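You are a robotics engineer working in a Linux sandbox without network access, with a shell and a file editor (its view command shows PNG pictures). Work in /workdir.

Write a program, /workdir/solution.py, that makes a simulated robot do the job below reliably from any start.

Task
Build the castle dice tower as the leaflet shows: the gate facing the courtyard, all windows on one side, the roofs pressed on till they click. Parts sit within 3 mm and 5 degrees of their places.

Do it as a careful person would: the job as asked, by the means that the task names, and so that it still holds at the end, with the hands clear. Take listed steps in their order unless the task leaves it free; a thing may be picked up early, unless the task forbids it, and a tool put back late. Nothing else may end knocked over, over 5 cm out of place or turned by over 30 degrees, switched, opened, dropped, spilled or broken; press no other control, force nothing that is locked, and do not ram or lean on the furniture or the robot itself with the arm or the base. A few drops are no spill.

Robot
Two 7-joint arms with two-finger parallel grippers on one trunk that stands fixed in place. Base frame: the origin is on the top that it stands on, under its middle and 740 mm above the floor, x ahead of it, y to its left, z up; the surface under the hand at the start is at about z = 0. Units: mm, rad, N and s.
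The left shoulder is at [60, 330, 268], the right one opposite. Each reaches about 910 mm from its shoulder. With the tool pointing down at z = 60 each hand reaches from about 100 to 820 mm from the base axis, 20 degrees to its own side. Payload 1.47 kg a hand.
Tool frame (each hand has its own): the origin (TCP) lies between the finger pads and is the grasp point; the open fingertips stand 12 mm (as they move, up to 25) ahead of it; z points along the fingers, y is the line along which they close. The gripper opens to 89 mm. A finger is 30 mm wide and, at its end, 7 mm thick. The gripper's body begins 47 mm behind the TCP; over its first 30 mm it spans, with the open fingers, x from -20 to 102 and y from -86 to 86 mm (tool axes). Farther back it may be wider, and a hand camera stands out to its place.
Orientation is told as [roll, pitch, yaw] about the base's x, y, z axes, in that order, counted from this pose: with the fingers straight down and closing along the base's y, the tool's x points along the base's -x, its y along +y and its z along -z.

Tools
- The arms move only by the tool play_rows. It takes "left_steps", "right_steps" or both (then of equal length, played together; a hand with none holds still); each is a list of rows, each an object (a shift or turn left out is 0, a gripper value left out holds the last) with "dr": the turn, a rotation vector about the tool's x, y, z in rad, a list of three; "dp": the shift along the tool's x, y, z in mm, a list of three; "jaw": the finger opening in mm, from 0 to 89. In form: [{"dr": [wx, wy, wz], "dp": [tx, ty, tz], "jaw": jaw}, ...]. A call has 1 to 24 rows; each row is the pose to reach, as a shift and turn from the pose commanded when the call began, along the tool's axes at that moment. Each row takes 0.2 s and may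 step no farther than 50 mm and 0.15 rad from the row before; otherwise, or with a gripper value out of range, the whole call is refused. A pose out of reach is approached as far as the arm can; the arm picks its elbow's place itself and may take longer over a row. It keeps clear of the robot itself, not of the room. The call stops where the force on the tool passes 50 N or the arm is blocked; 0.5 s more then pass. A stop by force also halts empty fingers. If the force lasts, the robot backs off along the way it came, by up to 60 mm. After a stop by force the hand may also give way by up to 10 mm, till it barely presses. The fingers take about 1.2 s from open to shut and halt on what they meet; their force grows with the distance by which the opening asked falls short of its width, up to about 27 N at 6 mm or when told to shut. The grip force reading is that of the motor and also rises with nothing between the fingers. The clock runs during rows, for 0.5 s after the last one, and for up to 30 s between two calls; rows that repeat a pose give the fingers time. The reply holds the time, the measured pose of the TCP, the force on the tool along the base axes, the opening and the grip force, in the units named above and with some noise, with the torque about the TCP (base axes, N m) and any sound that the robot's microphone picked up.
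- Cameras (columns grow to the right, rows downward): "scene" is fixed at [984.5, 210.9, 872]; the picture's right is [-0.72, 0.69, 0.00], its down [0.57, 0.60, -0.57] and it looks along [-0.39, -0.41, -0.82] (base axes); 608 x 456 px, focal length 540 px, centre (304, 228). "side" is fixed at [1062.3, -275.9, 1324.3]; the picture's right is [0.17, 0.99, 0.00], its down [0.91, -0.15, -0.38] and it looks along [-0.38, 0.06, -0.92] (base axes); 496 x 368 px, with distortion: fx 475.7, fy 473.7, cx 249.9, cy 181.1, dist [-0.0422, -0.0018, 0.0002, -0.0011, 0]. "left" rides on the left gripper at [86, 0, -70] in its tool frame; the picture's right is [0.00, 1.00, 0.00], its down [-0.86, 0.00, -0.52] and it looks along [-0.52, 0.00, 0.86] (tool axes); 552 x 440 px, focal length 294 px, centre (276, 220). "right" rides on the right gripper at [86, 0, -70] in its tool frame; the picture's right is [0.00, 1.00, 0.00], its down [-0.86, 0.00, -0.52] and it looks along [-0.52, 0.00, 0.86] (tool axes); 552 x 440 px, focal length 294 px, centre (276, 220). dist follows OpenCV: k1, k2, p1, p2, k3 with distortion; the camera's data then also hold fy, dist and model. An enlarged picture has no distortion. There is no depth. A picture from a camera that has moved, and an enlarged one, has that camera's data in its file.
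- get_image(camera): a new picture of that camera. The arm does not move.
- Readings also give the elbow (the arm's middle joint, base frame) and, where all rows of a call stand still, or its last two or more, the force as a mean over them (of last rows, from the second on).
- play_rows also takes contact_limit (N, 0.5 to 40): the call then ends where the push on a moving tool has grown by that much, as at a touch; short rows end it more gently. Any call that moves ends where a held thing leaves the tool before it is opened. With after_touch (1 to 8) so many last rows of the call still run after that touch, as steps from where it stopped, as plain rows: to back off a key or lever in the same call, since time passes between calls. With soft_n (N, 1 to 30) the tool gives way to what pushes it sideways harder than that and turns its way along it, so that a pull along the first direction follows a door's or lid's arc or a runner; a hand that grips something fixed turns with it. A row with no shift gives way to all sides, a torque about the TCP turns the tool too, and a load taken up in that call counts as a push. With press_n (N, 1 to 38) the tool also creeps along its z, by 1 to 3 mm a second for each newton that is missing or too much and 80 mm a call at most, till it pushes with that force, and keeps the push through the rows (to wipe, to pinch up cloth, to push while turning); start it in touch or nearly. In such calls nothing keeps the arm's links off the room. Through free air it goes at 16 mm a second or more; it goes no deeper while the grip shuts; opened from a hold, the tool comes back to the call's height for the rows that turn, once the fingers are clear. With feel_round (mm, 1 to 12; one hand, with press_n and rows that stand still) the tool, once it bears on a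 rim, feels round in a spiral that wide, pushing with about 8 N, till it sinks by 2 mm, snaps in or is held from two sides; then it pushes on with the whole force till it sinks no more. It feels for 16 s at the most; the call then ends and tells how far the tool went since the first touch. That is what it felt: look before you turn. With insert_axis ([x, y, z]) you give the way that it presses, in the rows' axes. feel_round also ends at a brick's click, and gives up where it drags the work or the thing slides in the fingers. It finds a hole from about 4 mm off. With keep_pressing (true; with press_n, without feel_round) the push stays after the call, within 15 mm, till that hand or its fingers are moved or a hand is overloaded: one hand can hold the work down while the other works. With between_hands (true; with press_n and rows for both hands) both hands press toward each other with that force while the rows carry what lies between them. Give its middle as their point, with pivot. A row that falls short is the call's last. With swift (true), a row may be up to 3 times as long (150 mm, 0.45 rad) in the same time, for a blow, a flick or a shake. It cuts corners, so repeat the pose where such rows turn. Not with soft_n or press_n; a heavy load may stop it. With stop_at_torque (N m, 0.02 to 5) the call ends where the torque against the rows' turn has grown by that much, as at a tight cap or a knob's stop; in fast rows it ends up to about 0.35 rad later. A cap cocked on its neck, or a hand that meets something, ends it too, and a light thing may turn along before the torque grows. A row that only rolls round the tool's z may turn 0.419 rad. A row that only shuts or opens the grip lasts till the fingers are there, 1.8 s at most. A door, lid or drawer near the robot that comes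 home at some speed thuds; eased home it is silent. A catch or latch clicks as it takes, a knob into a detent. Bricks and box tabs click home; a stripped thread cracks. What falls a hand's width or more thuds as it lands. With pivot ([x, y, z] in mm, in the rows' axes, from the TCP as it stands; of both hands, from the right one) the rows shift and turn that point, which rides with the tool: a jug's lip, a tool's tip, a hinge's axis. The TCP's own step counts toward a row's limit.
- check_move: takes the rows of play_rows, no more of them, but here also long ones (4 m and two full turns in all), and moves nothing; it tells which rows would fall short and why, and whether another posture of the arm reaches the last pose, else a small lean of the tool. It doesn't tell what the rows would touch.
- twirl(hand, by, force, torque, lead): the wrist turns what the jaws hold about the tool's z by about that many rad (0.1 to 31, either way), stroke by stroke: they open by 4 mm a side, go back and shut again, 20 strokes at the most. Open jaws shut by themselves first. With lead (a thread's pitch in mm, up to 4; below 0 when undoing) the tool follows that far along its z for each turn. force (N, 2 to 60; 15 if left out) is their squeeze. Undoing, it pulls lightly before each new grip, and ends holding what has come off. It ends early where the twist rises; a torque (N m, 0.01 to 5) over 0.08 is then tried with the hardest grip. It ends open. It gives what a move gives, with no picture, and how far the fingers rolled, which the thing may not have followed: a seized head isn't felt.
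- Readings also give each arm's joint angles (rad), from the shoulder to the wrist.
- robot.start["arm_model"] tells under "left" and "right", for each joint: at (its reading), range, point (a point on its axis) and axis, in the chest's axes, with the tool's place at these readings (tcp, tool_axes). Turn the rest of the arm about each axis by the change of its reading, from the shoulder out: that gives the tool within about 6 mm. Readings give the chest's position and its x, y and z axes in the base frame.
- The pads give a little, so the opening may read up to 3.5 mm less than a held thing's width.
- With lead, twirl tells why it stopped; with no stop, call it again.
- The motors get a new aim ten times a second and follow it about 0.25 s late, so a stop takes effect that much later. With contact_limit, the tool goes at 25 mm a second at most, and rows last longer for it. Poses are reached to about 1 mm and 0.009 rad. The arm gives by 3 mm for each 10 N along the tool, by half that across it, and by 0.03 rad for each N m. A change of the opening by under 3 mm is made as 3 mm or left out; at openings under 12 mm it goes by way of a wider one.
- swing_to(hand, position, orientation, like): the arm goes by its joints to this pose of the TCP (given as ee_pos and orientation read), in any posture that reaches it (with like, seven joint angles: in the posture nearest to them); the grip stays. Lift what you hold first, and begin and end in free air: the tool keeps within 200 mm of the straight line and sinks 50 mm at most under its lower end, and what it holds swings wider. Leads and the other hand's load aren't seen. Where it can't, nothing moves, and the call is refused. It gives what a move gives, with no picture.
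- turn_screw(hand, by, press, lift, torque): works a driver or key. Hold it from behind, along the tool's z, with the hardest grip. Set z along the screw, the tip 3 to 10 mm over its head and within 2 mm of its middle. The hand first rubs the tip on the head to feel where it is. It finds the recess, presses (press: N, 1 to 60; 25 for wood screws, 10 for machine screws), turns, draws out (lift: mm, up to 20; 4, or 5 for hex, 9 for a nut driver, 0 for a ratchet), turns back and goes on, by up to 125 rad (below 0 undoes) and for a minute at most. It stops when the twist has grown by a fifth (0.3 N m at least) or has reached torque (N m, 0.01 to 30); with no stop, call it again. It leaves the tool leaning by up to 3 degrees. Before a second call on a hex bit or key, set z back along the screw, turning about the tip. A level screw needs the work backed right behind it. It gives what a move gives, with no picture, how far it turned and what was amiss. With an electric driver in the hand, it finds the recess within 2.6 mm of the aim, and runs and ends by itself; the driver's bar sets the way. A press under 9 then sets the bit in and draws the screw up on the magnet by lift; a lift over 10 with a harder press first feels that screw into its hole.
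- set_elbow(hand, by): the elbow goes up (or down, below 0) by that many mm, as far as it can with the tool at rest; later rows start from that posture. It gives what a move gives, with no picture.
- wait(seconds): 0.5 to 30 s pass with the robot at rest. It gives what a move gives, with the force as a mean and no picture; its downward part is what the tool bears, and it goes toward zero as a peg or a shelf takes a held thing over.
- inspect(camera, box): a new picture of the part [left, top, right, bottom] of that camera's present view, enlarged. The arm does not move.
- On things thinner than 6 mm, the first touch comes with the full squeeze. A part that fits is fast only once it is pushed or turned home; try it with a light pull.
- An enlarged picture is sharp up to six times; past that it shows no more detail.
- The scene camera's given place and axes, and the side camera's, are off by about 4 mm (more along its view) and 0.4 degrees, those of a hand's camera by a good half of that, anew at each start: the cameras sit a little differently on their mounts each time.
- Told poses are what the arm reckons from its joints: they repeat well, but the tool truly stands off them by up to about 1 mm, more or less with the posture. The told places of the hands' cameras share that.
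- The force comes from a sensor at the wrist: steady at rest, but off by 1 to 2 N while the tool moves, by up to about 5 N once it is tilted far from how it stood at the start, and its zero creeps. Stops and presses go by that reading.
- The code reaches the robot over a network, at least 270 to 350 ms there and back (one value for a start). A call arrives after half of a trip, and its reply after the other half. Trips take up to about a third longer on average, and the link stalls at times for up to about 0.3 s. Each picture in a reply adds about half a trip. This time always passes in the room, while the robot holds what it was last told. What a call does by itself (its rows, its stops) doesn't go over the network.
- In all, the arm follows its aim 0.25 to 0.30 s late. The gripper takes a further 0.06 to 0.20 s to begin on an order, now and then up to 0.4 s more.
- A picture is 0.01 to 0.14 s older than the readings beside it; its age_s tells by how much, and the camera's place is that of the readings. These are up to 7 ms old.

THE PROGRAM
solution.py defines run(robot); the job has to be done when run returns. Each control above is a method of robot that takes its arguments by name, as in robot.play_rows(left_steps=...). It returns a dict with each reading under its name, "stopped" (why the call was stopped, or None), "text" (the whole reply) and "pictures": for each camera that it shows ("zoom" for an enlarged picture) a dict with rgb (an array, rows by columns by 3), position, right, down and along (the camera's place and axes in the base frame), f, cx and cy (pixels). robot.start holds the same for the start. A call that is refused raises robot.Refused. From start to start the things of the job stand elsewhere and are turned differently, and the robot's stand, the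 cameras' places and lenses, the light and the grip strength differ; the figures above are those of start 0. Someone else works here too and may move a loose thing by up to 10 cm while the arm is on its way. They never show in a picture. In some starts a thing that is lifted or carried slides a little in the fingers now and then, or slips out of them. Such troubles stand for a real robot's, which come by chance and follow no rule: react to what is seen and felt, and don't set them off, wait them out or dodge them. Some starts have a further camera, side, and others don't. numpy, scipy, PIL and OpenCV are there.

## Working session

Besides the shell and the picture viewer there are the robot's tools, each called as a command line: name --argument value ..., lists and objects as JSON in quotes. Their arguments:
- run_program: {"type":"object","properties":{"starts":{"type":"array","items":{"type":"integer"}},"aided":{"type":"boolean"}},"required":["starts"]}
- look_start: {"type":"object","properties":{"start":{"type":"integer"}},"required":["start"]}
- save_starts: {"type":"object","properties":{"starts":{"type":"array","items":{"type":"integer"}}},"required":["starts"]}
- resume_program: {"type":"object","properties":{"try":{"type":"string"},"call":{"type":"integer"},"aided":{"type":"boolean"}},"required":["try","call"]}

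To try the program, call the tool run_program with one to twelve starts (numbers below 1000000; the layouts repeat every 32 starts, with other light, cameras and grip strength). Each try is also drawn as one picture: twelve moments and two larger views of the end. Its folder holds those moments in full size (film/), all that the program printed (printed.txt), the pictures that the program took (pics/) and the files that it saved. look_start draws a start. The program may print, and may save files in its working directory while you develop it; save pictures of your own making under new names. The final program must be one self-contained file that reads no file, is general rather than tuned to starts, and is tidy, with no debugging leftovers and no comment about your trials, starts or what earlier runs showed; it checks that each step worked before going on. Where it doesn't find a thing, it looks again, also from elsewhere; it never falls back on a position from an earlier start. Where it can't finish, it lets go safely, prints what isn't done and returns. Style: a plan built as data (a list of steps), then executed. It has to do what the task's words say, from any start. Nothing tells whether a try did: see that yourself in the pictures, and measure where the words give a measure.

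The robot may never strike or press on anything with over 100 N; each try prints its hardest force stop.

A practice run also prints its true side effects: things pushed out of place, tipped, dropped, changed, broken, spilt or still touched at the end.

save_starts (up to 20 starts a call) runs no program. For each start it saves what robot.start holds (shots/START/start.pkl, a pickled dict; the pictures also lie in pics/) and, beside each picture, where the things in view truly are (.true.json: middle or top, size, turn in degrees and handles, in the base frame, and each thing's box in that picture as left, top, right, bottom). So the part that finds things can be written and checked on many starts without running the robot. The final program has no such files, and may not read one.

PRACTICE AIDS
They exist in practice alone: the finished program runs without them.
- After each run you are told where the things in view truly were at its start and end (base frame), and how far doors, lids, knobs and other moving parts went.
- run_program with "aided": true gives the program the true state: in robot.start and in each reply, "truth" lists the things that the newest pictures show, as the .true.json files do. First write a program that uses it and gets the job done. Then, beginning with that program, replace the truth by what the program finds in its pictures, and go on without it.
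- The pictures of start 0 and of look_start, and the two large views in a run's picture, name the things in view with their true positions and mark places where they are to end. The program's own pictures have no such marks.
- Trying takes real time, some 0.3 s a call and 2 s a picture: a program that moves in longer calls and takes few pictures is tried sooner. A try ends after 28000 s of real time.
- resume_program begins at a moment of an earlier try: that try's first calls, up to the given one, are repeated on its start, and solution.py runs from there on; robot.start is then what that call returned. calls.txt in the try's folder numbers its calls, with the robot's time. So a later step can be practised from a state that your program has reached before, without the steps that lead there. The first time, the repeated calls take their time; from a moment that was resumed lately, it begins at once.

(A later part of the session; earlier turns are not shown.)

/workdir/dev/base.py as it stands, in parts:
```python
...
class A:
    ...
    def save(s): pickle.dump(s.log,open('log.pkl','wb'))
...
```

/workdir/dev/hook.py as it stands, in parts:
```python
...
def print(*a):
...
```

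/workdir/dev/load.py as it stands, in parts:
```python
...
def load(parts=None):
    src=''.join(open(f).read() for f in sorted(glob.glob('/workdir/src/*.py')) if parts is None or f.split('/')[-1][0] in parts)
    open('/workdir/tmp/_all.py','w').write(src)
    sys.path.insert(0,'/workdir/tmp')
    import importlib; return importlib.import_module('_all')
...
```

View /workdir/runs/047_start224/film/07_448s.png

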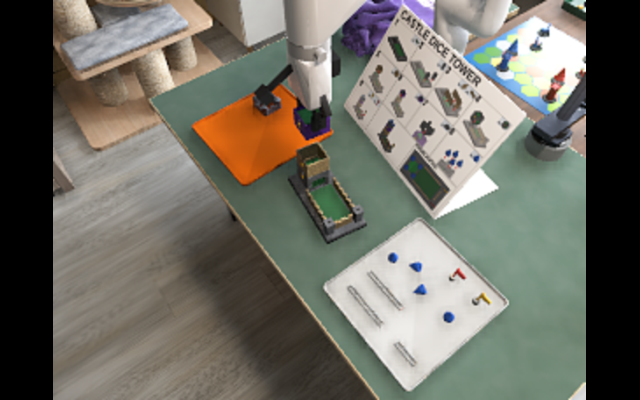

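View /workdir/runs/047_start224/film/08_560s.png

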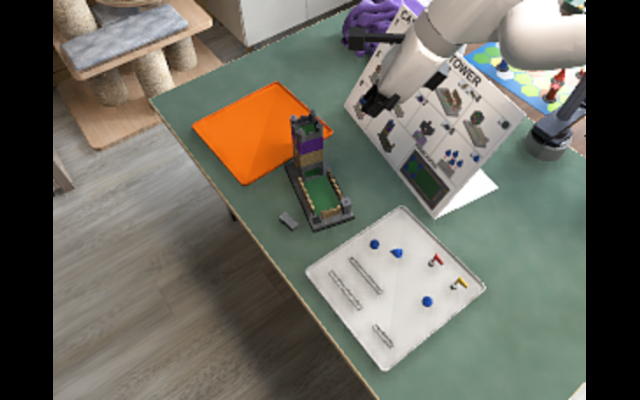

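```bash
cd /workdir && ls runs/047_start224/pics | grep png | tr '\n' ' '; echo; wc -l src/*; sed -n 1,400p src/g_builder.py
```

```text
000_left.png 000_right.png 000_scene.png 000_side.png 004_scene.png 008_zoom.png 009_right.png 013_zoom.png 014_zoom.png 016_zoom.png 018_zoom.png 020_zoom.png 026_zoom.png 027_zoom.png 029_zoom.png 031_zoom.png 033_zoom.png 034_zoom.png 035_zoom.png 037_zoom.png 039_zoom.png 040_zoom.png 046_zoom.png 054_zoom.png 065_zoom.png 071_zoom.png 079_zoom.png 089_zoom.png 094_zoom.png 104_zoom.png 115_zoom.png 118_zoom.png 127_zoom.png 138_zoom.png 145_zoom.png 154_zoom.png 168_zoom.png 171_zoom.png 179_zoom.png 190_zoom.png 193_zoom.png 201_zoom.png 211_zoom.png 215_zoom.png 224_zoom.png 234_zoom.png 239_zoom.png 246_zoom.png 258_zoom.png 263_zoom.png 272_zoom.png 278_zoom.png 279_zoom.png 280_zoom.png 284_zoom.png 287_zoom.png 296_zoom.png 302_zoom.png 311_zoom.png 317_zoom.png 321_zoom.png 322_zoom.png 323_zoom.png 324_zoom.png 326_zoom.png 327_zoom.png 328_zoom.png 329_zoom.png 332_zoom.png 333_zoom.png 336_zoom.png 341_zoom.png 350_zoom.png 359_zoom.png 366_zoom.png 375_zoom.png 379_zoom.png 391_zoom.png 394_zoom.png 403_zoom.png 408_zoom.png 416_zoom.png 419_zoom.png 425_zoom.png 429_zoom.png 438_zoom.png 441_zoom.png 449_zoom.png 484_zoom.png 492_zoom.png 495_zoom.png 503_zoom.png 506_zoom.png 515_zoom.png 518_zoom.png 524_zoom.png 528_zoom.png 
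    95 src/a_head.py
   382 src/b_shapes.py
   457 src/c_vision.py
   252 src/d_arm.py
   314 src/e_planner.py
   392 src/f_table.py
   546 src/g_builder.py
  2438 total


# ------------------------------------------------------------------ building

# where to aim a round part, in turn: along and across the camera's view
ASIDES = [(0, 0), (0, 0), (-1, 0), (1, 0), (0, 1), (0, -1), (-2, 0), (2, 0), (0, 0),
          (1.3, 1.3), (-1.3, -1.3), (1.3, -1.3), (-1.3, 1.3), (-3.5, 0), (3.5, 0), (-5, 0), (5, 0)]
# the angles by which a pennant may point aside as it goes into a hole, the least first
FLAG_TURNS = np.array(sorted(range(-150, 181, 30), key=abs)) * DEG


@dataclass(frozen=True)
class Fitting:
    """How a part goes into or onto the one under it."""
    depth: float  # from the first touch to where it rests
    caught: float  # the depth from which it can no longer stand on the rim
    tilt: tuple = None  # degrees toward x and y with which a square part is dipped in
    force: float = 2.0


@dataclass(frozen=True)
class Step:
    action: str
    kind: str
    on: str = None
    fitting: Fitting = None
    seats: tuple = ()  # x, y, z and heading in degrees, in the courtyard's frame


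class Builder(Table):
    """Carries out the steps."""

    checked = False  # whether the castle was looked over since it was last worked on
    littered = False  # whether a loose part lay against it then

    def work_off(self, plan):
        """Keeps at the first step that is not done, and recovers from mishaps."""
        mishaps = Counter()
        for _ in range(80):
            step = next((step for step in plan if self.left_of(step)), None)
            if step is None or mishaps[step] > 11:
                return
            self.checked = False
            failed = not self.attempt(getattr(self, step.action), step)
            if failed:
                mishaps[step] += 1
                for arm in self.arms:
                    arm.shunned.append(arm.goal)
                    any(self.attempt(self.let_go, arm) for _ in range(3))
                if any(arm.load for arm in self.arms):
                    return
            if failed or self.littered:
                self.attempt(self.take_bearings)

    def take_bearings(self):
        """Finds what is lost, and whether the castle has suffered."""
        self.seek(self.lost())
        if self.built():
            self.check()
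            self.seek(self.lost())

    def attempt(self, action, *arguments):
        try:
            action(*arguments)
        except (Trouble, self.robot.Refused) as trouble:
            print(f"{action.__name__}: {trouble}")
            return False
        return True

    def left_of(self, step):
        """What a step still has to do: the empty seats, the parts to press or to turn, or the last look."""
        if step.action == "check":
            return not self.checked
        if step.action == "press":
            return [thing for thing in self.all(step.kind) if not thing.clicked]
        if step.action == "turn":
            return [thing for thing in self.all(step.kind) if thing.seat is None or abs(heading(thing.seat)) > 2 * DEG]
        taken = [thing.seat for thing in self.all(step.kind) if thing.seat is not None]
        seats = [frame(seat[:3], seat[3] * DEG) for seat in step.seats]
        return [seat for seat in seats if all(apart(seat, other) > 1 for other in taken)]

    def let_go(self, arm):
        """Sets down what the hand still holds, and lifts the hand."""
        thing = arm.load
        if thing and thing.seat is not None:
            self.release(arm)
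        elif thing:
            places = self.free_places(thing, thing.shape.rests)
            lifted = [shifted(place, arm.grip.dig * UP) for place in places]
            costs = grip_costs(arm, [arm.grip], lifted, self.solids(thing), letting_go=True)[0]
            costs += 0.005 * np.arange(len(costs))
            for k in np.argsort(costs)[:5]:
                if arm.load and np.isfinite(costs[k]):
                    self.attempt(self.set_down, arm, places[k])
            if arm.load:
                self.set_down(arm, arm.origin)
        self.lift_off(arm)

    def lift_off(self, arm):
        """Raises an empty hand if it is near anything."""
        if clearance(carried(arm.tool[None], hand_balls(round(arm.opening))), self.solids())[0] < 14:
            arm.glide(shifted(arm.tool, HOVER * UP))

    # ---- taking and putting down

    def fetch(self, step):
        """Builds one part in, or sets it down in a way that lets it be built in."""
        loose = [thing for thing in self.all(step.kind) if thing.seat is None]
        self.seek([self.courtyard] + ([thing for thing in loose if thing.known] or loose)[:1])
        thing = max((thing for thing in loose if thing.known), key=lambda thing: round(lean(thing.pose)))
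        seats = [seat @ turn for seat in self.left_of(step) for turn in equal_turns(thing.shape)]
        for _ in range(4):
            ways = not thing.missed and self.choose(thing, [self.courtyard.pose @ seat for seat in seats])
            if not ways:
                self.free(thing)
                raise Trouble(f"no grip suited the {thing.kind} where it lay")
            if self.approach(thing, ways[0]):
                break
        else:
            raise Trouble(f"the {thing.kind} shows differently from each side")
        first, last = ways[0], ways[-1]
        self.take(thing, first)
        first.arm.glide(shifted(first.arm.tool, HOVER * UP))
        if last is not first:
            self.hand_over(thing, first, last)
        seat = inv(self.courtyard.pose) @ last.end
        if min(apart(seat, other) for other in seats) < 1:
            self.build_in(last.arm, step, seat)
        else:
            self.set_down(last.arm, last.end)

    def choose(self, thing, goals):
        """The transfers to make now; they end at one of the goals, or else at a better place to start from."""
        shape, solids = thing.shape, self.solids(thing)
        pose = self.afloat(shape, thing.pose)
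        plan = partial(best_transfer, self.arms, shape, pose, solids=solids)
        sides_unknown = shape.ramp is not None and lean(pose) >= TOPPLED
        if not sides_unknown:
            turns = FLAG_TURNS if shape.sway else FLAG_TURNS[:1]
            ends = [goal @ frame(yaw=turn) for goal, turn in product(goals, turns)]
            tolls = np.tile(0.8 * (turns != 0) + 0.4 * np.abs(turns), len(goals))
            if thing.flat:
                ways = best_handover(self.arms, shape, pose, ends, solids, tolls)
            else:
                ways = [plan(ends, tolls=tolls)]
            if ways and ways[0]:
                return ways
        places = self.free_places(thing, shape.steady)
        if thing.flat:
            places = [place for place in places if apart(place, pose) > 50]
            givers = [giver for giver, _ in partners(self.arms, shape, ends, solids)]
            way = plan(places, tolls=nip_costs(givers, shape, places, solids), holds=nips)
        else:
            way = (plan([place for place in places if not sides_unknown or lean(place) < 0.2], onward=goals)
                   or plan([place for place in places if lean(place) < lean(pose) - 0.5]))
        return [way] if way else []

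    def approach(self, thing, way):
        """Brings the hand over the part and looks again; tells whether the transfer still suits."""
        arm, planned = way.arm, way.source
        if arm.opening > way.grip.opening + 3:
            arm.jaw(way.grip.opening)
        self.travel(arm, shifted(planned @ way.grip.hold, HOVER * UP))
        self.sight(arm, thing)
        way.source = min(thing.pose @ np.array(equal_turns(thing.shape)), key=partial(angle_between, planned))
        source = self.afloat(thing.shape, way.source)
        cost = posture_costs(arm, source[None] @ way.grip.hold, way.grip.opening, self.solids(thing), least=0.3)
        return thing.shape.farthest(source, planned) < 6 and np.isfinite(cost[0])

    def take(self, thing, way, wider=1.8):
        """Comes down on the part and shuts the fingers; they may stand so much wider than the part is."""
        arm, grip = way.arm, way.grip
        tool, point = way.source @ grip.hold @ frame((0, 0, grip.dig)), (0, 0, fingertip(grip.width))
        arm.glide(shifted(tool, (HOVER - 15) * UP), point=point, jaw=grip.opening)
        if abs(arm.opening - grip.opening) > 2:
            arm.jaw(grip.opening)
        arm.glide(tool, pace=4, point=point, contact_limit=5)
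        reached = norm(arm.tool[:3, 3] - tool[:3, 3]) < max(2.5, grip.dig + 1.5)
        if reached:
            arm.jaw(0)
        if not reached or not -1.8 <= arm.opening - grip.width <= wider:
            arm.jaw(grip.opening)
            arm.glide(shifted(arm.tool, HOVER * UP))
            thing.known, thing.missed = False, thing.fallen
            raise Trouble(f"the fingers did not get hold of the {thing.kind}")
        hold = inv(inv(arm.tool) @ way.source)
        centring = (inv(grip.hold) - inv(hold))[1, 3]
        arm.grip = replace(grip, hold=hold @ frame((0, -centring, 0)))
        arm.load, arm.origin = thing, way.source

    def hand_over(self, thing, first, second):
        """The first hand holds the part up, the second takes it, and the first draws back."""
        giver, taker = first.arm, second.arm
        self.travel(giver, first.end @ giver.grip.hold)
        self.measure_load(giver, giver.look(thing.shape.surroundings(thing.pose, 15)))
        second.source = thing.pose @ inv(first.end) @ second.source
        taker.jaw(second.grip.opening)
        if not self.move(taker, shifted(second.source @ second.grip.hold, HOVER * UP)):
            raise Trouble(f"the {taker.side} hand cannot get at the {thing.kind}")
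        self.take(thing, second, wider=7)
        giver.load, taker.origin = None, thing.berth
        giver.jaw(first.grip.width + 2 * RELEASE)
        giver.glide(giver.tool @ frame((0, 0, -80)))
        if thing.shape.turns:
            view = taker.look(thing.shape.surroundings(thing.pose, 15))
            taker.holds_at(ranged(view, thing.shape, thing.pose, self.occluders(taker, thing), taker.pads))

    def shut_over(self, arm, tool):
        """Shuts the hand and brings it above the pose."""
        if arm.opening > 2:
            arm.jaw(0)
        self.travel(arm, shifted(tool, HOVER * UP))

    def free(self, thing):
        """Gets a part out of a place where no grip suits it."""
        thing.known = thing.missed = False
        lifts = sum(direction @ UP for direction in thing.pushed)
        if not ("rampart" in thing.kind and thing.flat and lifts < 1.5 and self.lift_out(thing)):
            self.push(thing)

    def lift_out(self, thing):
        """Carries a flat part to more room between the shut fingertips of both hands; tells whether there was a way."""
        shape, solids, pose = thing.shape, self.solids(), self.afloat(thing.shape, thing.pose)
        spots = np.r_[self.tray_spots(thing), self.mat_spots(thing)]
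        places = self.vacant(thing, spots[norm(spots - thing.middle, axis=1) < 220], [pose])
        costs = nip_costs(self.arms, shape, places, solids) + [apart(place, pose) / 100 for place in places]
        for k in np.argsort(costs)[:min(30, np.isfinite(costs).sum())]:
            shift = places[k][:3, 3] - pose[:3, 3]
            across = np.linspace(0, shift, 7) + HOVER * UP
            path = [0 * UP, 8 * UP, 28 * UP, *across, shift + 25 * UP, shift + 10 * UP]
            hands = best_clasp(self.arms, shape, pose, path[:1] + path[3::2], solids)
            if hands:
                thing.pushed += (UP,)
                self.carry_between(hands, pose[:3, 0], path)
                return True
        return False

    def carry_between(self, hands, along, path):
        """Brings both hands down to the ground, and takes what lies between them along the path."""
        self.park(hands[0][0])
        for arm, tool in hands:
            arm.jaw(0)
            if not self.move(arm, shifted(tool, HOVER * UP)):
                raise Trouble(f"the {arm.side} hand finds no clear way")
            arm.glide(shifted(tool, (HOVER - 15) * UP))
            arm.glide(shifted(tool, 4 * UP), pace=4, contact_limit=3)
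            arm.glide(shifted(tool, -5 * UP), pace=1, contact_limit=1.5)
            if arm.tool[2, 3] > tool[2, 3] + 1:
                raise Trouble(f"the {arm.side} hand met something")
            arm.glide(shifted(arm.tool, UP))
        if not self.shift_both(along, [(0 * UP, depth) for depth in range(1, 8)], contact_limit=3):
            raise Trouble("the hands felt nothing between them")
        letting_go = [(path[-1], 3), (path[-1], -4), (path[-1], -4), (path[-1] + 45 * UP, -4)]
        self.shift_both(along, [(shift, 3) for shift in path[:1] + path] + letting_go)

    def shift_both(self, along, steps, **options):
        """Plays steps of a shift for both hands and a way toward each other; tells whether a touch ended them."""
        rows = {}
        for arm, other in (self.arms, self.arms[::-1]):
            inward = along * np.sign(along @ (other.tool - arm.tool)[:3, 3])
            rows[f"{arm.side}_steps"] = [{"dp": ((shift + depth * inward) @ arm.tool[:3, :3]).tolist()}
                                         for shift, depth in steps]
        reply = self.robot.play_rows(**rows, **options)
        return all([arm.note(reply, may_stop=bool(options))["stopped"] for arm in self.arms])

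    def push(self, thing):
        """Pushes a part toward more room with the shut fingertips; a thin one that stands on its head, over."""
        loose, headlong = self.loose(thing), thing.shape.nips and lean(thing.pose) > 2.8
        for tips, shift in pushes(self.arms, thing.shape, thing.pose, self.ground(thing.middle), self.solids(*loose),
                                  [(part.shape, part.pose) for part in loose]):
            ahead = shift / norm(shift)
            untried = all(ahead @ earlier < 0.7 for earlier in thing.pushed)
            useful = not headlong or abs(ahead @ thing.pose[:3, 1]) > 0.7
            ways = untried and useful and touches(self.arms, tips, self.solids(), np.linspace(0, shift, 5))
            if ways:
                arm, tool = ways[0]
                thing.pushed += (ahead,)
                self.shut_over(arm, tool)
                arm.glide(shifted(tool, (HOVER - 15) * UP))
                if not arm.glide(tool, pace=4, contact_limit=3)["stopped"]:
                    arm.glide(shifted(tool, shift + 3 * ahead), pace=4, contact_limit=2)
                    arm.glide(shifted(arm.tool, -2 * ahead))
                arm.glide(shifted(arm.tool, HOVER * UP))
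                return

    def release(self, arm):
        width, arm.load = arm.grip.width, None
        arm.jaw(width + 2 * RELEASE)
        arm.glide(shifted(arm.tool, HOVER * UP))

    def set_down(self, arm, place):
        thing = arm.load
        self.travel(arm, shifted(place, HOVER * UP) @ arm.grip.hold)
        self.measure_load(arm, arm.look(thing.shape.surroundings(thing.pose, 15)))
        if arm.aim(shifted(place, 15 * UP), within=2):
            arm.carry(shifted(place, -5 * UP), pace=1, force=2)
        self.release(arm)
        thing.pose = place

    # ---- building in

    def measure_load(self, arm, view):
        """Measures how the part sits in the fingers; that it has slid is believed only on good evidence."""
        shape, pose = arm.load.shape, arm.load.pose
        others, about = self.occluders(arm, arm.load), arm.pads
        near = partial(best_start, view, shape, others=others, about=about)
        depth, twist, swing = 0.1 if shape.turns or arm.grip.felt else 0.5, 0.012, 0.02 + 3 * shape.sway
        start = near(pose, (3, 0, 0, 0, swing, 0))
        best = fit(view, shape, pose, (1.5, 0.3, depth, 0.004, swing, twist), others, about, start)
        for pitch in np.linspace(-0.32, 0.32, 9) if best.quality < 0.8 else ():
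            start = near(about @ frame(pitch=pitch) @ inv(about) @ pose, (7, 0, 9, 0, 0.04, 0))
            start = near(start, (2, 0, 2, 0, 0.04, 0))
            slid = fit(view, shape, pose, (5, 0.3, 8, 0.004, 0.3, twist), others, about, start)
            slid.quality -= 0.1 + 0.008 * shape.farthest(pose, slid.pose)
            best = max(best, slid)
        if shape.farthest(pose, best.pose) > 2:
            swung = fit(view, shape, pose, (5, 0.3, depth, 0.004, 0.3, twist), others, about, best.pose)
            best = swung if swung.quality > best.quality + 0.03 else best
        if best.quality > 0.38:
            arm.holds_at(best.pose)
        if shape.sway and lean(pose) < 0.3:
            arm.holds_at(plumbed(view, shape, arm.load.pose, about))

    def feel_load(self, arm, mouth, fitting):
        """Takes a touch on the rim as a measure of how far from the camera the part is held."""
        pose = arm.load.pose
        height = apply(pose, arm.load.shape.corners)[:, 2].min() - mouth[2, 3]
        error = height - np.clip(height, -np.inf if fitting.tilt else -1.2, 0.3)
        ray = pose[:3, 3] - (arm.tool @ arm.mount)[:3, 3]
        if 0 < abs(error) < 12 and abs(ray[2]) > 0.35 * norm(ray):
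            arm.holds_at(shifted(pose, -ray * error / ray[2]))
            arm.grip = replace(arm.grip, felt=True)

    def follow(self, arm, view, host):
        """Refits a built part that should be about where it was; tells whether it is."""
        others = self.occluders(arm, host)
        from_aside = abs(view.eye[2] - host.middle[2]) < 0.4 * norm(view.eye - host.middle)
        start = best_start(view, host.shape, host.pose, (5, 5, 1.5 * from_aside, 0, 0, 0.05), others)
        result = fit(view, host.shape, host.pose, (5, 5, 0.3, 1e-5, 1e-5, 0.1), others, start=start)
        if result.quality > DOUBTFUL:
            self.relocate(host, result.pose)
        return result.quality > DOUBTFUL

    def host(self, step, seat):
        return min(self.all(step.on), key=lambda host: apart(host.seat, seat))

    def target(self, host, seat, fitting):
        """The seat's pose now. A square part takes its heading from its host, any other from the courtyard."""
        pose = host.pose @ inv(host.seat) @ seat
        return pose if fitting.tilt else frame(pose[:3, 3], heading(self.courtyard.pose @ seat))

    def mouth_seen(self, arm, host, seat, fitting, height=None):
        """Looks at the held part and its host together; gives the pose in which it would just touch."""
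        thing = arm.load
        for _ in range(3):
            mouth = shifted(self.target(host, seat, fitting), fitting.depth * UP)
            if height:
                arm.carry(shifted(mouth, height * UP))
            view = arm.look(np.r_[thing.shape.surroundings(thing.pose, 6), Shape.circle(*mouth[:3, 3], 40)])
            self.measure_load(arm, view)
            if self.follow(arm, view, host):
                return shifted(self.target(host, seat, fitting), fitting.depth * UP)
            arm.glide(shifted(arm.tool, HOVER * UP))
            self.courtyard.known = False
            self.seek([self.courtyard])
            self.travel(arm, shifted(self.target(host, seat, fitting), HOVER * UP) @ arm.grip.hold)
        raise Trouble(f"the {host.kind} does not show under the {thing.kind}")

    def build_in(self, arm, step, seat):
        thing, fitting = arm.load, step.fitting
        host = self.host(step, seat)
        self.travel(arm, shifted(self.target(host, seat, fitting), HOVER * UP) @ arm.grip.hold)
        for attempt in range(4 if fitting.tilt else len(ASIDES)):
            for height in (None,) if fitting.tilt else (8,) if attempt else (22, 8):
                mouth = self.mouth_seen(arm, host, seat, fitting, height)
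            if (self.dip_in if fitting.tilt else self.drop_in)(arm, mouth, fitting, attempt):
                break
            rise = max(0, mouth[2, 3] - thing.pose[2, 3]) + (12 if fitting.tilt else 8)
            self.feel_load(arm, mouth, fitting)
            arm.glide(shifted(arm.tool, rise * UP), pace=8)
            if fitting.tilt and arm.carry(shifted(mouth, 15 * UP)):
                arm.carry(shifted(mouth, 48 * UP))
        else:
            raise Trouble(f"the {thing.kind} does not go into its place")
        self.release(arm)
        self.confirm(arm, thing, step, seat)

    def dip_in(self, arm, mouth, fitting, attempt):
        """Dips a square part's low corner into the socket, slides it till it drops in and sets it upright."""
        side = (-1) ** (len(self.built()) + attempt)
        along, across = side * DEG * np.array(fitting.tilt)
        start = mouth @ frame((-2.1 * side, -1.5 * side, 0), pitch=along, roll=-across)
        if not (arm.carry(shifted(mouth, 18 * UP)) and arm.aim(shifted(start, 7 * UP), within=0.7)):
            return False
        idle = arm.force
        arm.carry(shifted(start, -8 * UP), pace=1, force=fitting.force)
        for slides in range(7):
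            if mouth[2, 3] - arm.load.pose[2, 3] > fitting.caught:
                break
            if slides == 6 or arm.load.pose[2, 3] > mouth[2, 3] + 3.5:
```

```bash
cd /workdir && python3 - <<'E'
from PIL import Image, ImageDraw
import json
names=['246','258','263','272','278','279','280','284']
W=Image.new('RGB',(4*480,2*400))
for k,n in enumerate(names):
    im=Image.open(f'runs/047_start224/pics/{n}_zoom.png').convert('RGB'); im.thumbnail((480,400))
    j=json.load(open(f'runs/047_start224/pics/{n}_zoom.json'))
    ImageDraw.Draw(im).text((4,4),n,fill=(255,255,0))
    W.paste(im,((k%4)*480,(k//4)*400)); print(n,{a:j[a] for a in j if a in('position','along','t','age_s')})
W.save('tmp/m224.png')
E
grep -n "inspect\|get_image" runs/047_start224/calls.txt | sed -n 45,62p
```

```text
246 {'position': [533.2, -351.7, 303.4], 'along': [0.0822, 0.5089, -0.8569], 'age_s': 0.043}
258 {'position': [532.8, -351.5, 301.6], 'along': [0.0841, 0.5117, -0.855], 'age_s': 0.044}
263 {'position': [645.4, 41.7, 99.6], 'along': [-0.8069, 0.4142, -0.4211], 'age_s': 0.028}
272 {'position': [482.1, -176.2, 307.4], 'along': [0.4585, -0.6336, -0.6231], 'age_s': 0.037}
278 {'position': [526.5, -170.8, 379.5], 'along': [-0.03, 0.0328, -0.9991], 'age_s': 0.028}
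279 {'position': [526.5, -170.8, 379.5], 'along': [-0.03, 0.0328, -0.9991], 'age_s': 0.041}
280 {'position': [526.5, -170.8, 379.5], 'along': [-0.03, 0.0328, -0.9991], 'age_s': 0.044}
284 {'position': [483.5, -201.5, 305.2], 'along': [0.3913, -0.6918, -0.607], 'age_s': 0.042}
221:221 520.8 s inspect
225:225 534.1 s inspect
234:234 554.8 s inspect
239:239 563.6 s inspect
240:240 564.2 s inspect
241:241 568.2 s inspect
245:245 585.0 s inspect
248:248 589.3 s inspect
256:256 602.8 s inspect
262:262 613.0 s inspect
270:270 627.7 s inspect
276:276 648.0 s inspect
280:280 655.6 s inspect
281:281 656.2 s inspect
282:282 656.9 s inspect
283:283 657.6 s inspect
284:284 658.3 s inspect
285:285 661.8 s inspect
```

View /workdir/tmp/m224.png

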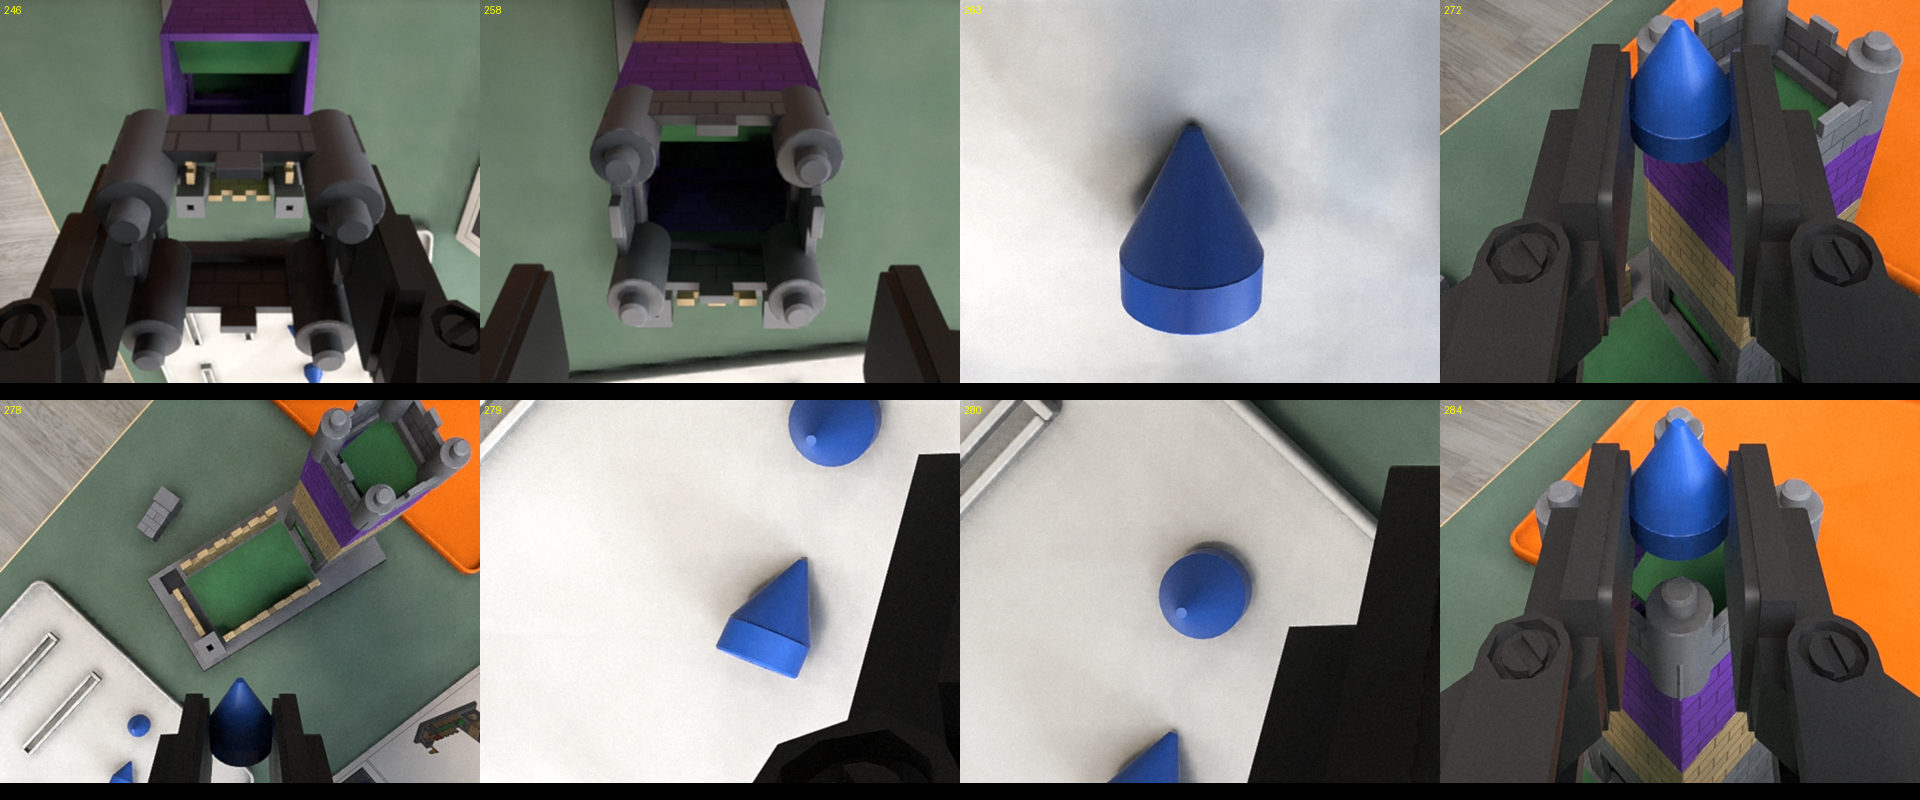

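```bash
cd /workdir && cat src/d_arm.py && grep -n "def travel" -A75 src/f_table.py
```

```text
# ------------------------------------------------------------------ arms

TURN_STEP = 0.5 * DEG  # rows take effect in steps of this angle and of 1 mm
MOUNT = frame((86, 0, -70.5), pitch=-31.15 * DEG) @ frame(yaw=np.pi / 2)  # a hand's camera in the tool's frame


def chain_of_balls(start, end, radius):
    """Rows [x, y, z, radius] of balls that fill a rod."""
    count = int(norm(np.subtract(end, start)) / radius) + 2
    return np.c_[np.linspace(start, end, count), np.full(count, radius)]


def carried(poses, balls):
    """The balls as each of the poses carries them."""
    centres = balls[:, :3] @ poses[:, :3, :3].transpose(0, 2, 1) + poses[:, None, :3, 3]
    return np.dstack([centres, np.broadcast_to(balls[:, 3], centres.shape[:2])])


@lru_cache(None)
def hand_balls(opening):
    """Balls in the tool's frame that fill the gripper and its camera."""
    y, tip = opening / 2, fingertip(opening)
    half = [(x, y + 3.5, tip - back, 3.5) for x in np.linspace(-12.5, 12.5, 6) for back in np.arange(3.5, 40, 5)]
    half += [(x, y + out, tip, 0) for x in (-16, 16) for out in (0, 7)]
    half += [(x, y + 8.5, tip - back, 5.5) for x in (-5, 5) for back in (17.5, 25, 33, 41)]
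    half += [(x, y + out, tip - back, 13) for x in (-6, 6) for out, back in ((13, 50), (28, 60))]
    half += [(0, y / 2 + 32, -64, 19), (0, 24, -72, 27), (0, 14, -102, 40)]
    body = [(0, 0, -72, 27), (0, 0, -140, 42), (-45, 0, -100, 23), (93, 0, -81, 25), (65, 0, -112, 20)]
    return np.r_[half, np.array(half) * (1, -1, 1, 1), body]


class Balls:
    """Stands in for a shape where only clearances count."""

    def __init__(self, balls):
        self.centres, self.radii = balls[:, :3], balls[:, 3]
        self.corners = np.r_[self.centres - self.radii[:, None], self.centres + self.radii[:, None]]

    def distance(self, points):
        return (cdist(points, self.centres) - self.radii).min(1)


class Chain:
    """The joints of one arm; works on many postures at once."""

    def __init__(self, model, chest):
        self.limits = np.array(model["range"], float)
        undo, points, axes = chest, [], []
        for point, axis, reading in zip(model["point"], model["axis"], model["at"]):
            axis = np.array(axis) / norm(axis)
            points.append(apply(undo, point))
            axes.append(undo[:3, :3] @ axis)
            undo = undo @ frame(point) @ from_vector(np.r_[0, 0, 0, -reading * axis]) @ inv(frame(point))
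        self.points, self.axes = np.array(points), np.array(axes)
        self.home = undo @ axes_pose(model["tcp"], model["tool_axes"])
        self.twists = np.zeros((7, 4, 4))
        self.twists[:, :3, :3] = [np.cross(np.eye(3), axis) for axis in axes]
        self.twists[:, :3, 3] = np.cross(points, axes)
        forearm = points[4] + axes[4] * ((points[3] - points[4]) @ axes[4])
        bend = points[6] - 97 * self.home[:3, 2]
        self.balls = [(1, chain_of_balls((points[0] + points[2]) / 2, points[2], 75)),
                      (3, chain_of_balls(points[3], forearm, 62)),
                      (4, chain_of_balls(forearm, points[4], 55)),
                      (5, chain_of_balls(points[5], bend, 55)),
                      (5, chain_of_balls(bend, points[6], 45))]

    def links(self, joints):
        angles = np.atleast_2d(joints)[..., None, None]
        links = np.eye(4) + np.sin(angles) * self.twists + (1 - np.cos(angles)) * (self.twists @ self.twists)
        for k in range(1, 7):
            links[:, k] = links[:, k - 1] @ links[:, k]
        return links

    def tools(self, joints):
        return self.links(joints)[:, 6] @ self.home

    def body(self, joints):
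        links = self.links(joints)
        return np.concatenate([carried(links[:, k], balls) for k, balls in self.balls], axis=1)

    def solve(self, tools, seed=None):
        """Elbow-up postures for these poses of the tool, and how far each keeps off limits and stretched joints."""
        def turn_left(now):
            return Rotation.from_matrix(tools[:, :3, :3] @ now[:, :3, :3].transpose(0, 2, 1)).as_rotvec()

        joints = np.tile([0, 0.4, 0, 1.7, 0, 1.04, 0] if seed is None else seed, (len(tools), 1)).astype(float)
        if seed is None:
            wrist = tools[:, :3, 3] - 247 * tools[:, :3, 2] - self.points[0]
            joints[:, 0] = np.arctan2(wrist[:, 1], wrist[:, 0]) * self.axes[0, 2]
            left = self.tools(joints)[:, :3, :3].transpose(0, 2, 1) @ tools[:, :3, :3]
            roll = np.arctan2(left[:, 1, 0] - left[:, 0, 1], left[:, 0, 0] + left[:, 1, 1])
            joints[:, 6] = roll * (self.axes[6] @ self.home[:3, 2])
        free = [k for k in range(7) if k != 2 or seed is not None]
        for _ in range(20):
            links = self.links(joints)
            now = links[:, 6] @ self.home
            error = np.c_[tools[:, :3, 3] - now[:, :3, 3], 200 * turn_left(now)]
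            if np.abs(error).max() < 0.05:
                break
            axes = np.einsum("nkij,kj->nki", links[..., :3, :3], self.axes)
            points = np.einsum("nkij,kj->nki", links[..., :3, :3], self.points) + links[..., :3, 3]
            gain = np.dstack([np.cross(axes, now[:, None, :3, 3] - points), 200 * axes])[:, free]
            damped = gain @ gain.transpose(0, 2, 1) + 25 * np.eye(len(free))
            step = np.linalg.solve(damped, gain @ error[..., None])[..., 0]
            joints[:, free] += step / np.maximum(1, np.abs(step).max(1, keepdims=True) / 0.4)
        if seed is None:
            joints[:, 6] = (joints[:, 6] + np.pi) % (2 * np.pi) - np.pi
        leeway = np.c_[joints - self.limits[:, 0], self.limits[:, 1] - joints,
                       1.25 - np.abs(joints[:, 3] - 1.8), np.abs(joints[:, 5]) - 0.05]
        return joints, np.where(norm(error, axis=1) < 0.5, leeway.min(1), -1)


class Arm:
    """One arm with its gripper and camera. Both arms share the dict of the newest readings."""

    def __init__(self, robot, side, readings):
        self.robot, self.side, self.readings = robot, side, readings
        chest = axes_pose(readings["chest position"], readings["chest axes"])
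        self.chain = Chain(robot.start["arm_model"][side], chest)
        picture = robot.start["pictures"][side]
        mount = calibrate(picture, self.opening, MOUNT)
        self.mount = mount.pose if mount.quality > 0.6 else inv(self.tool) @ camera_pose(picture)
        self.lens = View(picture)
        self.rest = frame((330, np.sign(self.chain.points[0, 1]) * 500, 330), np.pi) @ DOWN
        self.settled = True
        self.clicks = 0  # how many were heard during its moves
        self.twin = []  # the room that the other arm takes up while it is parked
        self.load = self.grip = self.origin = None  # what it holds, how, and where it took it from
        self.goal = self.rest
        self.shunned = []  # goals at which something went wrong

    @property
    def tool(self):
        return frame(self.readings[f"{self.side}_ee_pos"], *self.readings[f"{self.side}_orientation"][::-1]) @ DOWN

    @property
    def pads(self):
        """The frame between the pads, about which a held part may swing."""
        return self.tool @ frame((0, 0, fingertip(self.grip.width) - 8))

    @property
    def joints(self):
        return np.array(self.readings[f"{self.side}_joint angles"], float)

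    @property
    def opening(self):
        return self.readings[f"{self.side}_opening"]

    @property
    def force(self):
        return np.array(self.readings[f"{self.side}_wrist_force"], float)

    @property
    def resting(self):
        return apart(self.tool, self.rest) < 30

    def bulk(self, joints, opening):
        """The room that the other arm has to leave to this one in a posture, as a shape and its pose."""
        hand = carried(self.chain.tools(joints), hand_balls(round(opening)))[0]
        balls = np.r_[hand, self.chain.body(joints)[0]]
        balls[:, 3] *= np.where(balls[:, 3] > 15, 1.3, 1)
        return Balls(balls), np.eye(4)

    def parked_bulk(self):
        joints, _ = self.chain.solve(self.rest[None])
        return [self.bulk(joints, 89), (column_shape(), frame(self.chain.points[0] * (1, 1, 0)))]

    def note(self, reply, may_stop=False):
        self.readings.update(reply)
        self.settled = False
        self.clicks += "snap" in reply["text"]
        if self.load:
            self.load.pose = self.tool @ inv(self.grip.hold)
            if abs(self.opening - self.grip.width) > 2.5:
                lost, self.load = self.load, None
                lost.known = False
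                raise Trouble(f"the {lost.kind} slipped out of the fingers")
        if reply["stopped"] and not may_stop:
            raise Trouble(f"the {self.side} arm was stopped: {reply['stopped']}")
        return reply

    def play(self, rows, **options):
        return self.note(self.robot.play_rows(**{f"{self.side}_steps": rows}, **options), "contact_limit" in options)

    def jaw(self, opening):
        self.play([{"jaw": float(np.clip(opening, 0, 89))}])

    def glide(self, goal, pace=35.0, point=(0, 0, 0), jaw=None, **options):
        """Goes straight to the goal at `pace` mm a row; `point`, in the tool's frame, arrives most exactly."""
        move = inv(self.tool) @ goal
        wanted = to_vector(move)[3:]
        turns = (np.round(wanted / TURN_STEP) + list(product((-1, 0, 1), (-1, 0, 1), (0,)))) * TURN_STEP
        shifts = apply(move, point) - Rotation.from_rotvec(turns).apply(np.array(point, float))
        best = np.argmin(norm(shifts - np.round(shifts), axis=1) ** 2 + (30 * norm(turns - wanted, axis=1)) ** 2)
        shift, turn = np.round(shifts[best]), turns[best]
        count = int(np.clip(np.ceil(max(norm(shift) / pace, norm(turn) / 0.13)), 1, 22))
        shares = np.minimum(np.arange(1, count + 3) / count, 1)
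        rows = [{"dp": (share * shift).tolist(), "dr": (share * turn).tolist()} for share in shares]
        if jaw is not None:
            rows[0]["jaw"] = float(np.clip(jaw, 0, 89))
        return self.play(rows, **options)

    def carry(self, pose, pace=5.0, force=4.0):
        """Brings what the hand holds straight to the pose; tells whether it got there without a touch."""
        point = inv(self.grip.hold)[:3, 3]
        return not self.glide(pose @ self.grip.hold, pace, point, contact_limit=force)["stopped"]

    def aim(self, pose, within=0.5):
        """Like `carry`, but corrects what is left over."""
        for _ in range(3):
            if not self.carry(pose):
                return False
            if apart(self.load.pose, pose) < within:
                break
        return True

    def holds_at(self, pose):
        """Notes where the held part is seen to be."""
        self.load.pose, self.grip = pose, replace(self.grip, hold=inv(pose) @ self.tool)

    def bear_down(self, rows, force, **options):
        """Plays the rows while the tool presses straight down."""
        if lean(self.tool @ DOWN) > 0.12:
            options["insert_axis"] = (-self.tool[2, :3]).tolist()
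        self.play(rows, press_n=force, **options)

    def swing(self, joints, halvings=3):
        """Goes by its joints to the posture; a swing that is refused is made in two halves."""
        goal = self.chain.tools(joints)[0]
        orientation = roll_pitch_yaw(goal @ DOWN)
        try:
            self.note(self.robot.swing_to(hand=self.side, position=goal[:3, 3].tolist(),
                                          orientation=orientation.tolist(), like=joints.tolist()))
        except self.robot.Refused:
            if not halvings:
                raise
            self.swing((self.joints + joints) / 2, halvings - 1)
            self.swing(joints, halvings - 1)

    def look(self, points=None):
        """A picture from the hand's camera at rest, enlarged round the points."""
        if not self.settled:
            self.note(self.robot.wait(seconds=0.5))
            self.settled = True
        self.lens.pose = self.tool @ self.mount
        if points is None:
            picture = self.robot.get_image(camera=self.side)["pictures"][self.side]
        else:
            picture = self.robot.inspect(camera=self.side, box=self.lens.box_round(points))["pictures"]["zoom"]
        return View(picture, self.lens.pose, self.lens.mat)
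120:    def travel(self, arm, goal):
121-        """Parks the other arm and moves this one to the goal, if need be by way of its own resting place."""
122-        self.park(arm)
123-        if not (self.move(arm, goal) or (self.move(arm, arm.rest) and self.move(arm, goal))):
124-            arm.goal = goal
125-            raise Trouble(f"the {arm.side} arm finds no clear way")
126-
127-    def move(self, arm, goal):
128-        """Takes the hand to the goal by a clear way; tells whether there was one."""
129-        arm.goal = goal
130-        if norm(arm.tool[:3, 3] - goal[:3, 3]) > 15 or angle_between(arm.tool, goal) > 0.15:
131-            busy = [other.bulk(other.joints, other.opening) for other in self.arms
132-                    if not (other is arm or other.resting)]
133-            rise, postures = next(routes(arm, goal, self.solids(arm.load) + busy), (0, None))
134-            if not postures:
135-                return False
136-            if rise:
137-                arm.glide(shifted(arm.tool, rise * UP))
138-            for joints in postures:
139-                arm.swing(joints)
140-        if norm(arm.tool[:3, 3] - goal[:3, 3]) > 4 or angle_between(arm.tool, goal) > 0.03:
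141-            arm.glide(goal)
142-        return True
143-
144-    def hover_over(self, point):
145-        """Brings a hand high above the point, with its camera looking down on it; gives that arm, or None."""
146-        options, ring = [], Shape.circle(*point[:2], 45, 55, 12)
147-        for arm in [arm for arm in self.arms if arm.load] or self.arms:
148-            outward = np.arctan2(*(point - arm.chain.points[0])[1::-1])
149-            turns, tilts = np.array(list(product(np.arange(-90, 91, 30) * DEG, (0, 0.25, 0.5)))).T
150-            tools = np.array([frame((*point[:2], 0), outward, -tilt) @ frame(OVERVIEW * UP, np.pi + turn) @ DOWN
151-                              for turn, tilt in zip(turns, tilts)]) @ frame((0.2 * OVERVIEW, 0, 0))
152-            solids = self.solids(arm.load)
153-            shown = np.array([unhidden(ring, eye, solids).mean() for eye in (tools @ arm.mount)[:, :3, 3]])
154-            costs = posture_costs(arm, tools, 89, solids, least=20) + np.abs(turns) + 4 * tilts + 6 * (1 - shown)
155-            options.append((costs.min() + norm(point - arm.tool[:3, 3]) / 300, tools[costs.argmin()], arm))
156-        cost, tool, arm = min(options, key=lambda option: option[0])
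157-        if not np.isfinite(cost):
158-            return None
159-        self.travel(arm, tool)
160-        if not arm.load and arm.opening < 80:
161-            arm.jaw(89)
162-        return arm
163-
164-    # ---- finding things
165-
166-    def candidates(self, view, thing, others):
167-        """Where the thing may be in the view, in any of the ways it can lie; the likeliest first."""
168-        ground = (lambda point: 0.0) if thing.kind in GROUNDS else self.ground
169-        shape, missing = thing.shape, [other for other in self.all(thing.kind) if not other.known]
170-        count = 5 + 3 * len(missing)
171-        rests = shape.rests + shape.poises * any(other.searches for other in missing)
172-        found = [result for rest in rests for result in search(view, shape, rest, ground, others, count)]
173-        found += [lock_on(view, shape, other.berth, 4, others) for other in missing
174-                  if other.berth is not None and view.inside(view.project(other.berth[:3, 3]))]
175-        return sorted(found, key=lambda result: 0.03 * lean(result.pose) - result.quality)
176-
177-    def is_free(self, view, thing, pose):
178-        """Whether no other part takes up that room, and neither the leaflet nor a like part shows at that spot."""
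179-        if thing.kind in GROUNDS:
180-            return True
181-        shape, middle = thing.shape, apply(pose, thing.shape.middle)
182-        inside = apply(pose, [(solid.mean(0) + corner) / 2 for solid in shape.solids for corner in solid])
183-        sight_line = middle + np.outer(np.arange(-20, 21, 2), middle - view.eye) / norm(middle - view.eye)
184-        for other in self.known(thing):
185-            if other.kind not in GROUNDS:
186-                alike = other.shape.colour == shape.colour and abs(lean(other.pose) - lean(pose)) < 0.3
187-                gaps = [other.shape.distance(apply(inv(other.pose), points)).min() for points in (inside, sight_line)]
188-                if gaps[0] < -1 or (alike and gaps[1] < 2):
189-                    return False
190-        leaflet, place = self.leaflet
191-        return leaflet.distance(apply(inv(place), sight_line)).min() > 0
192-
193-    def note_sighting(self, thing, pose, view, others):
194-        if thing.shape.ramp is not None and lean(pose) < TOPPLED:
195-            pose = storey_turn(view, thing.shape, pose, others, thing.pose if thing.known else None)
```

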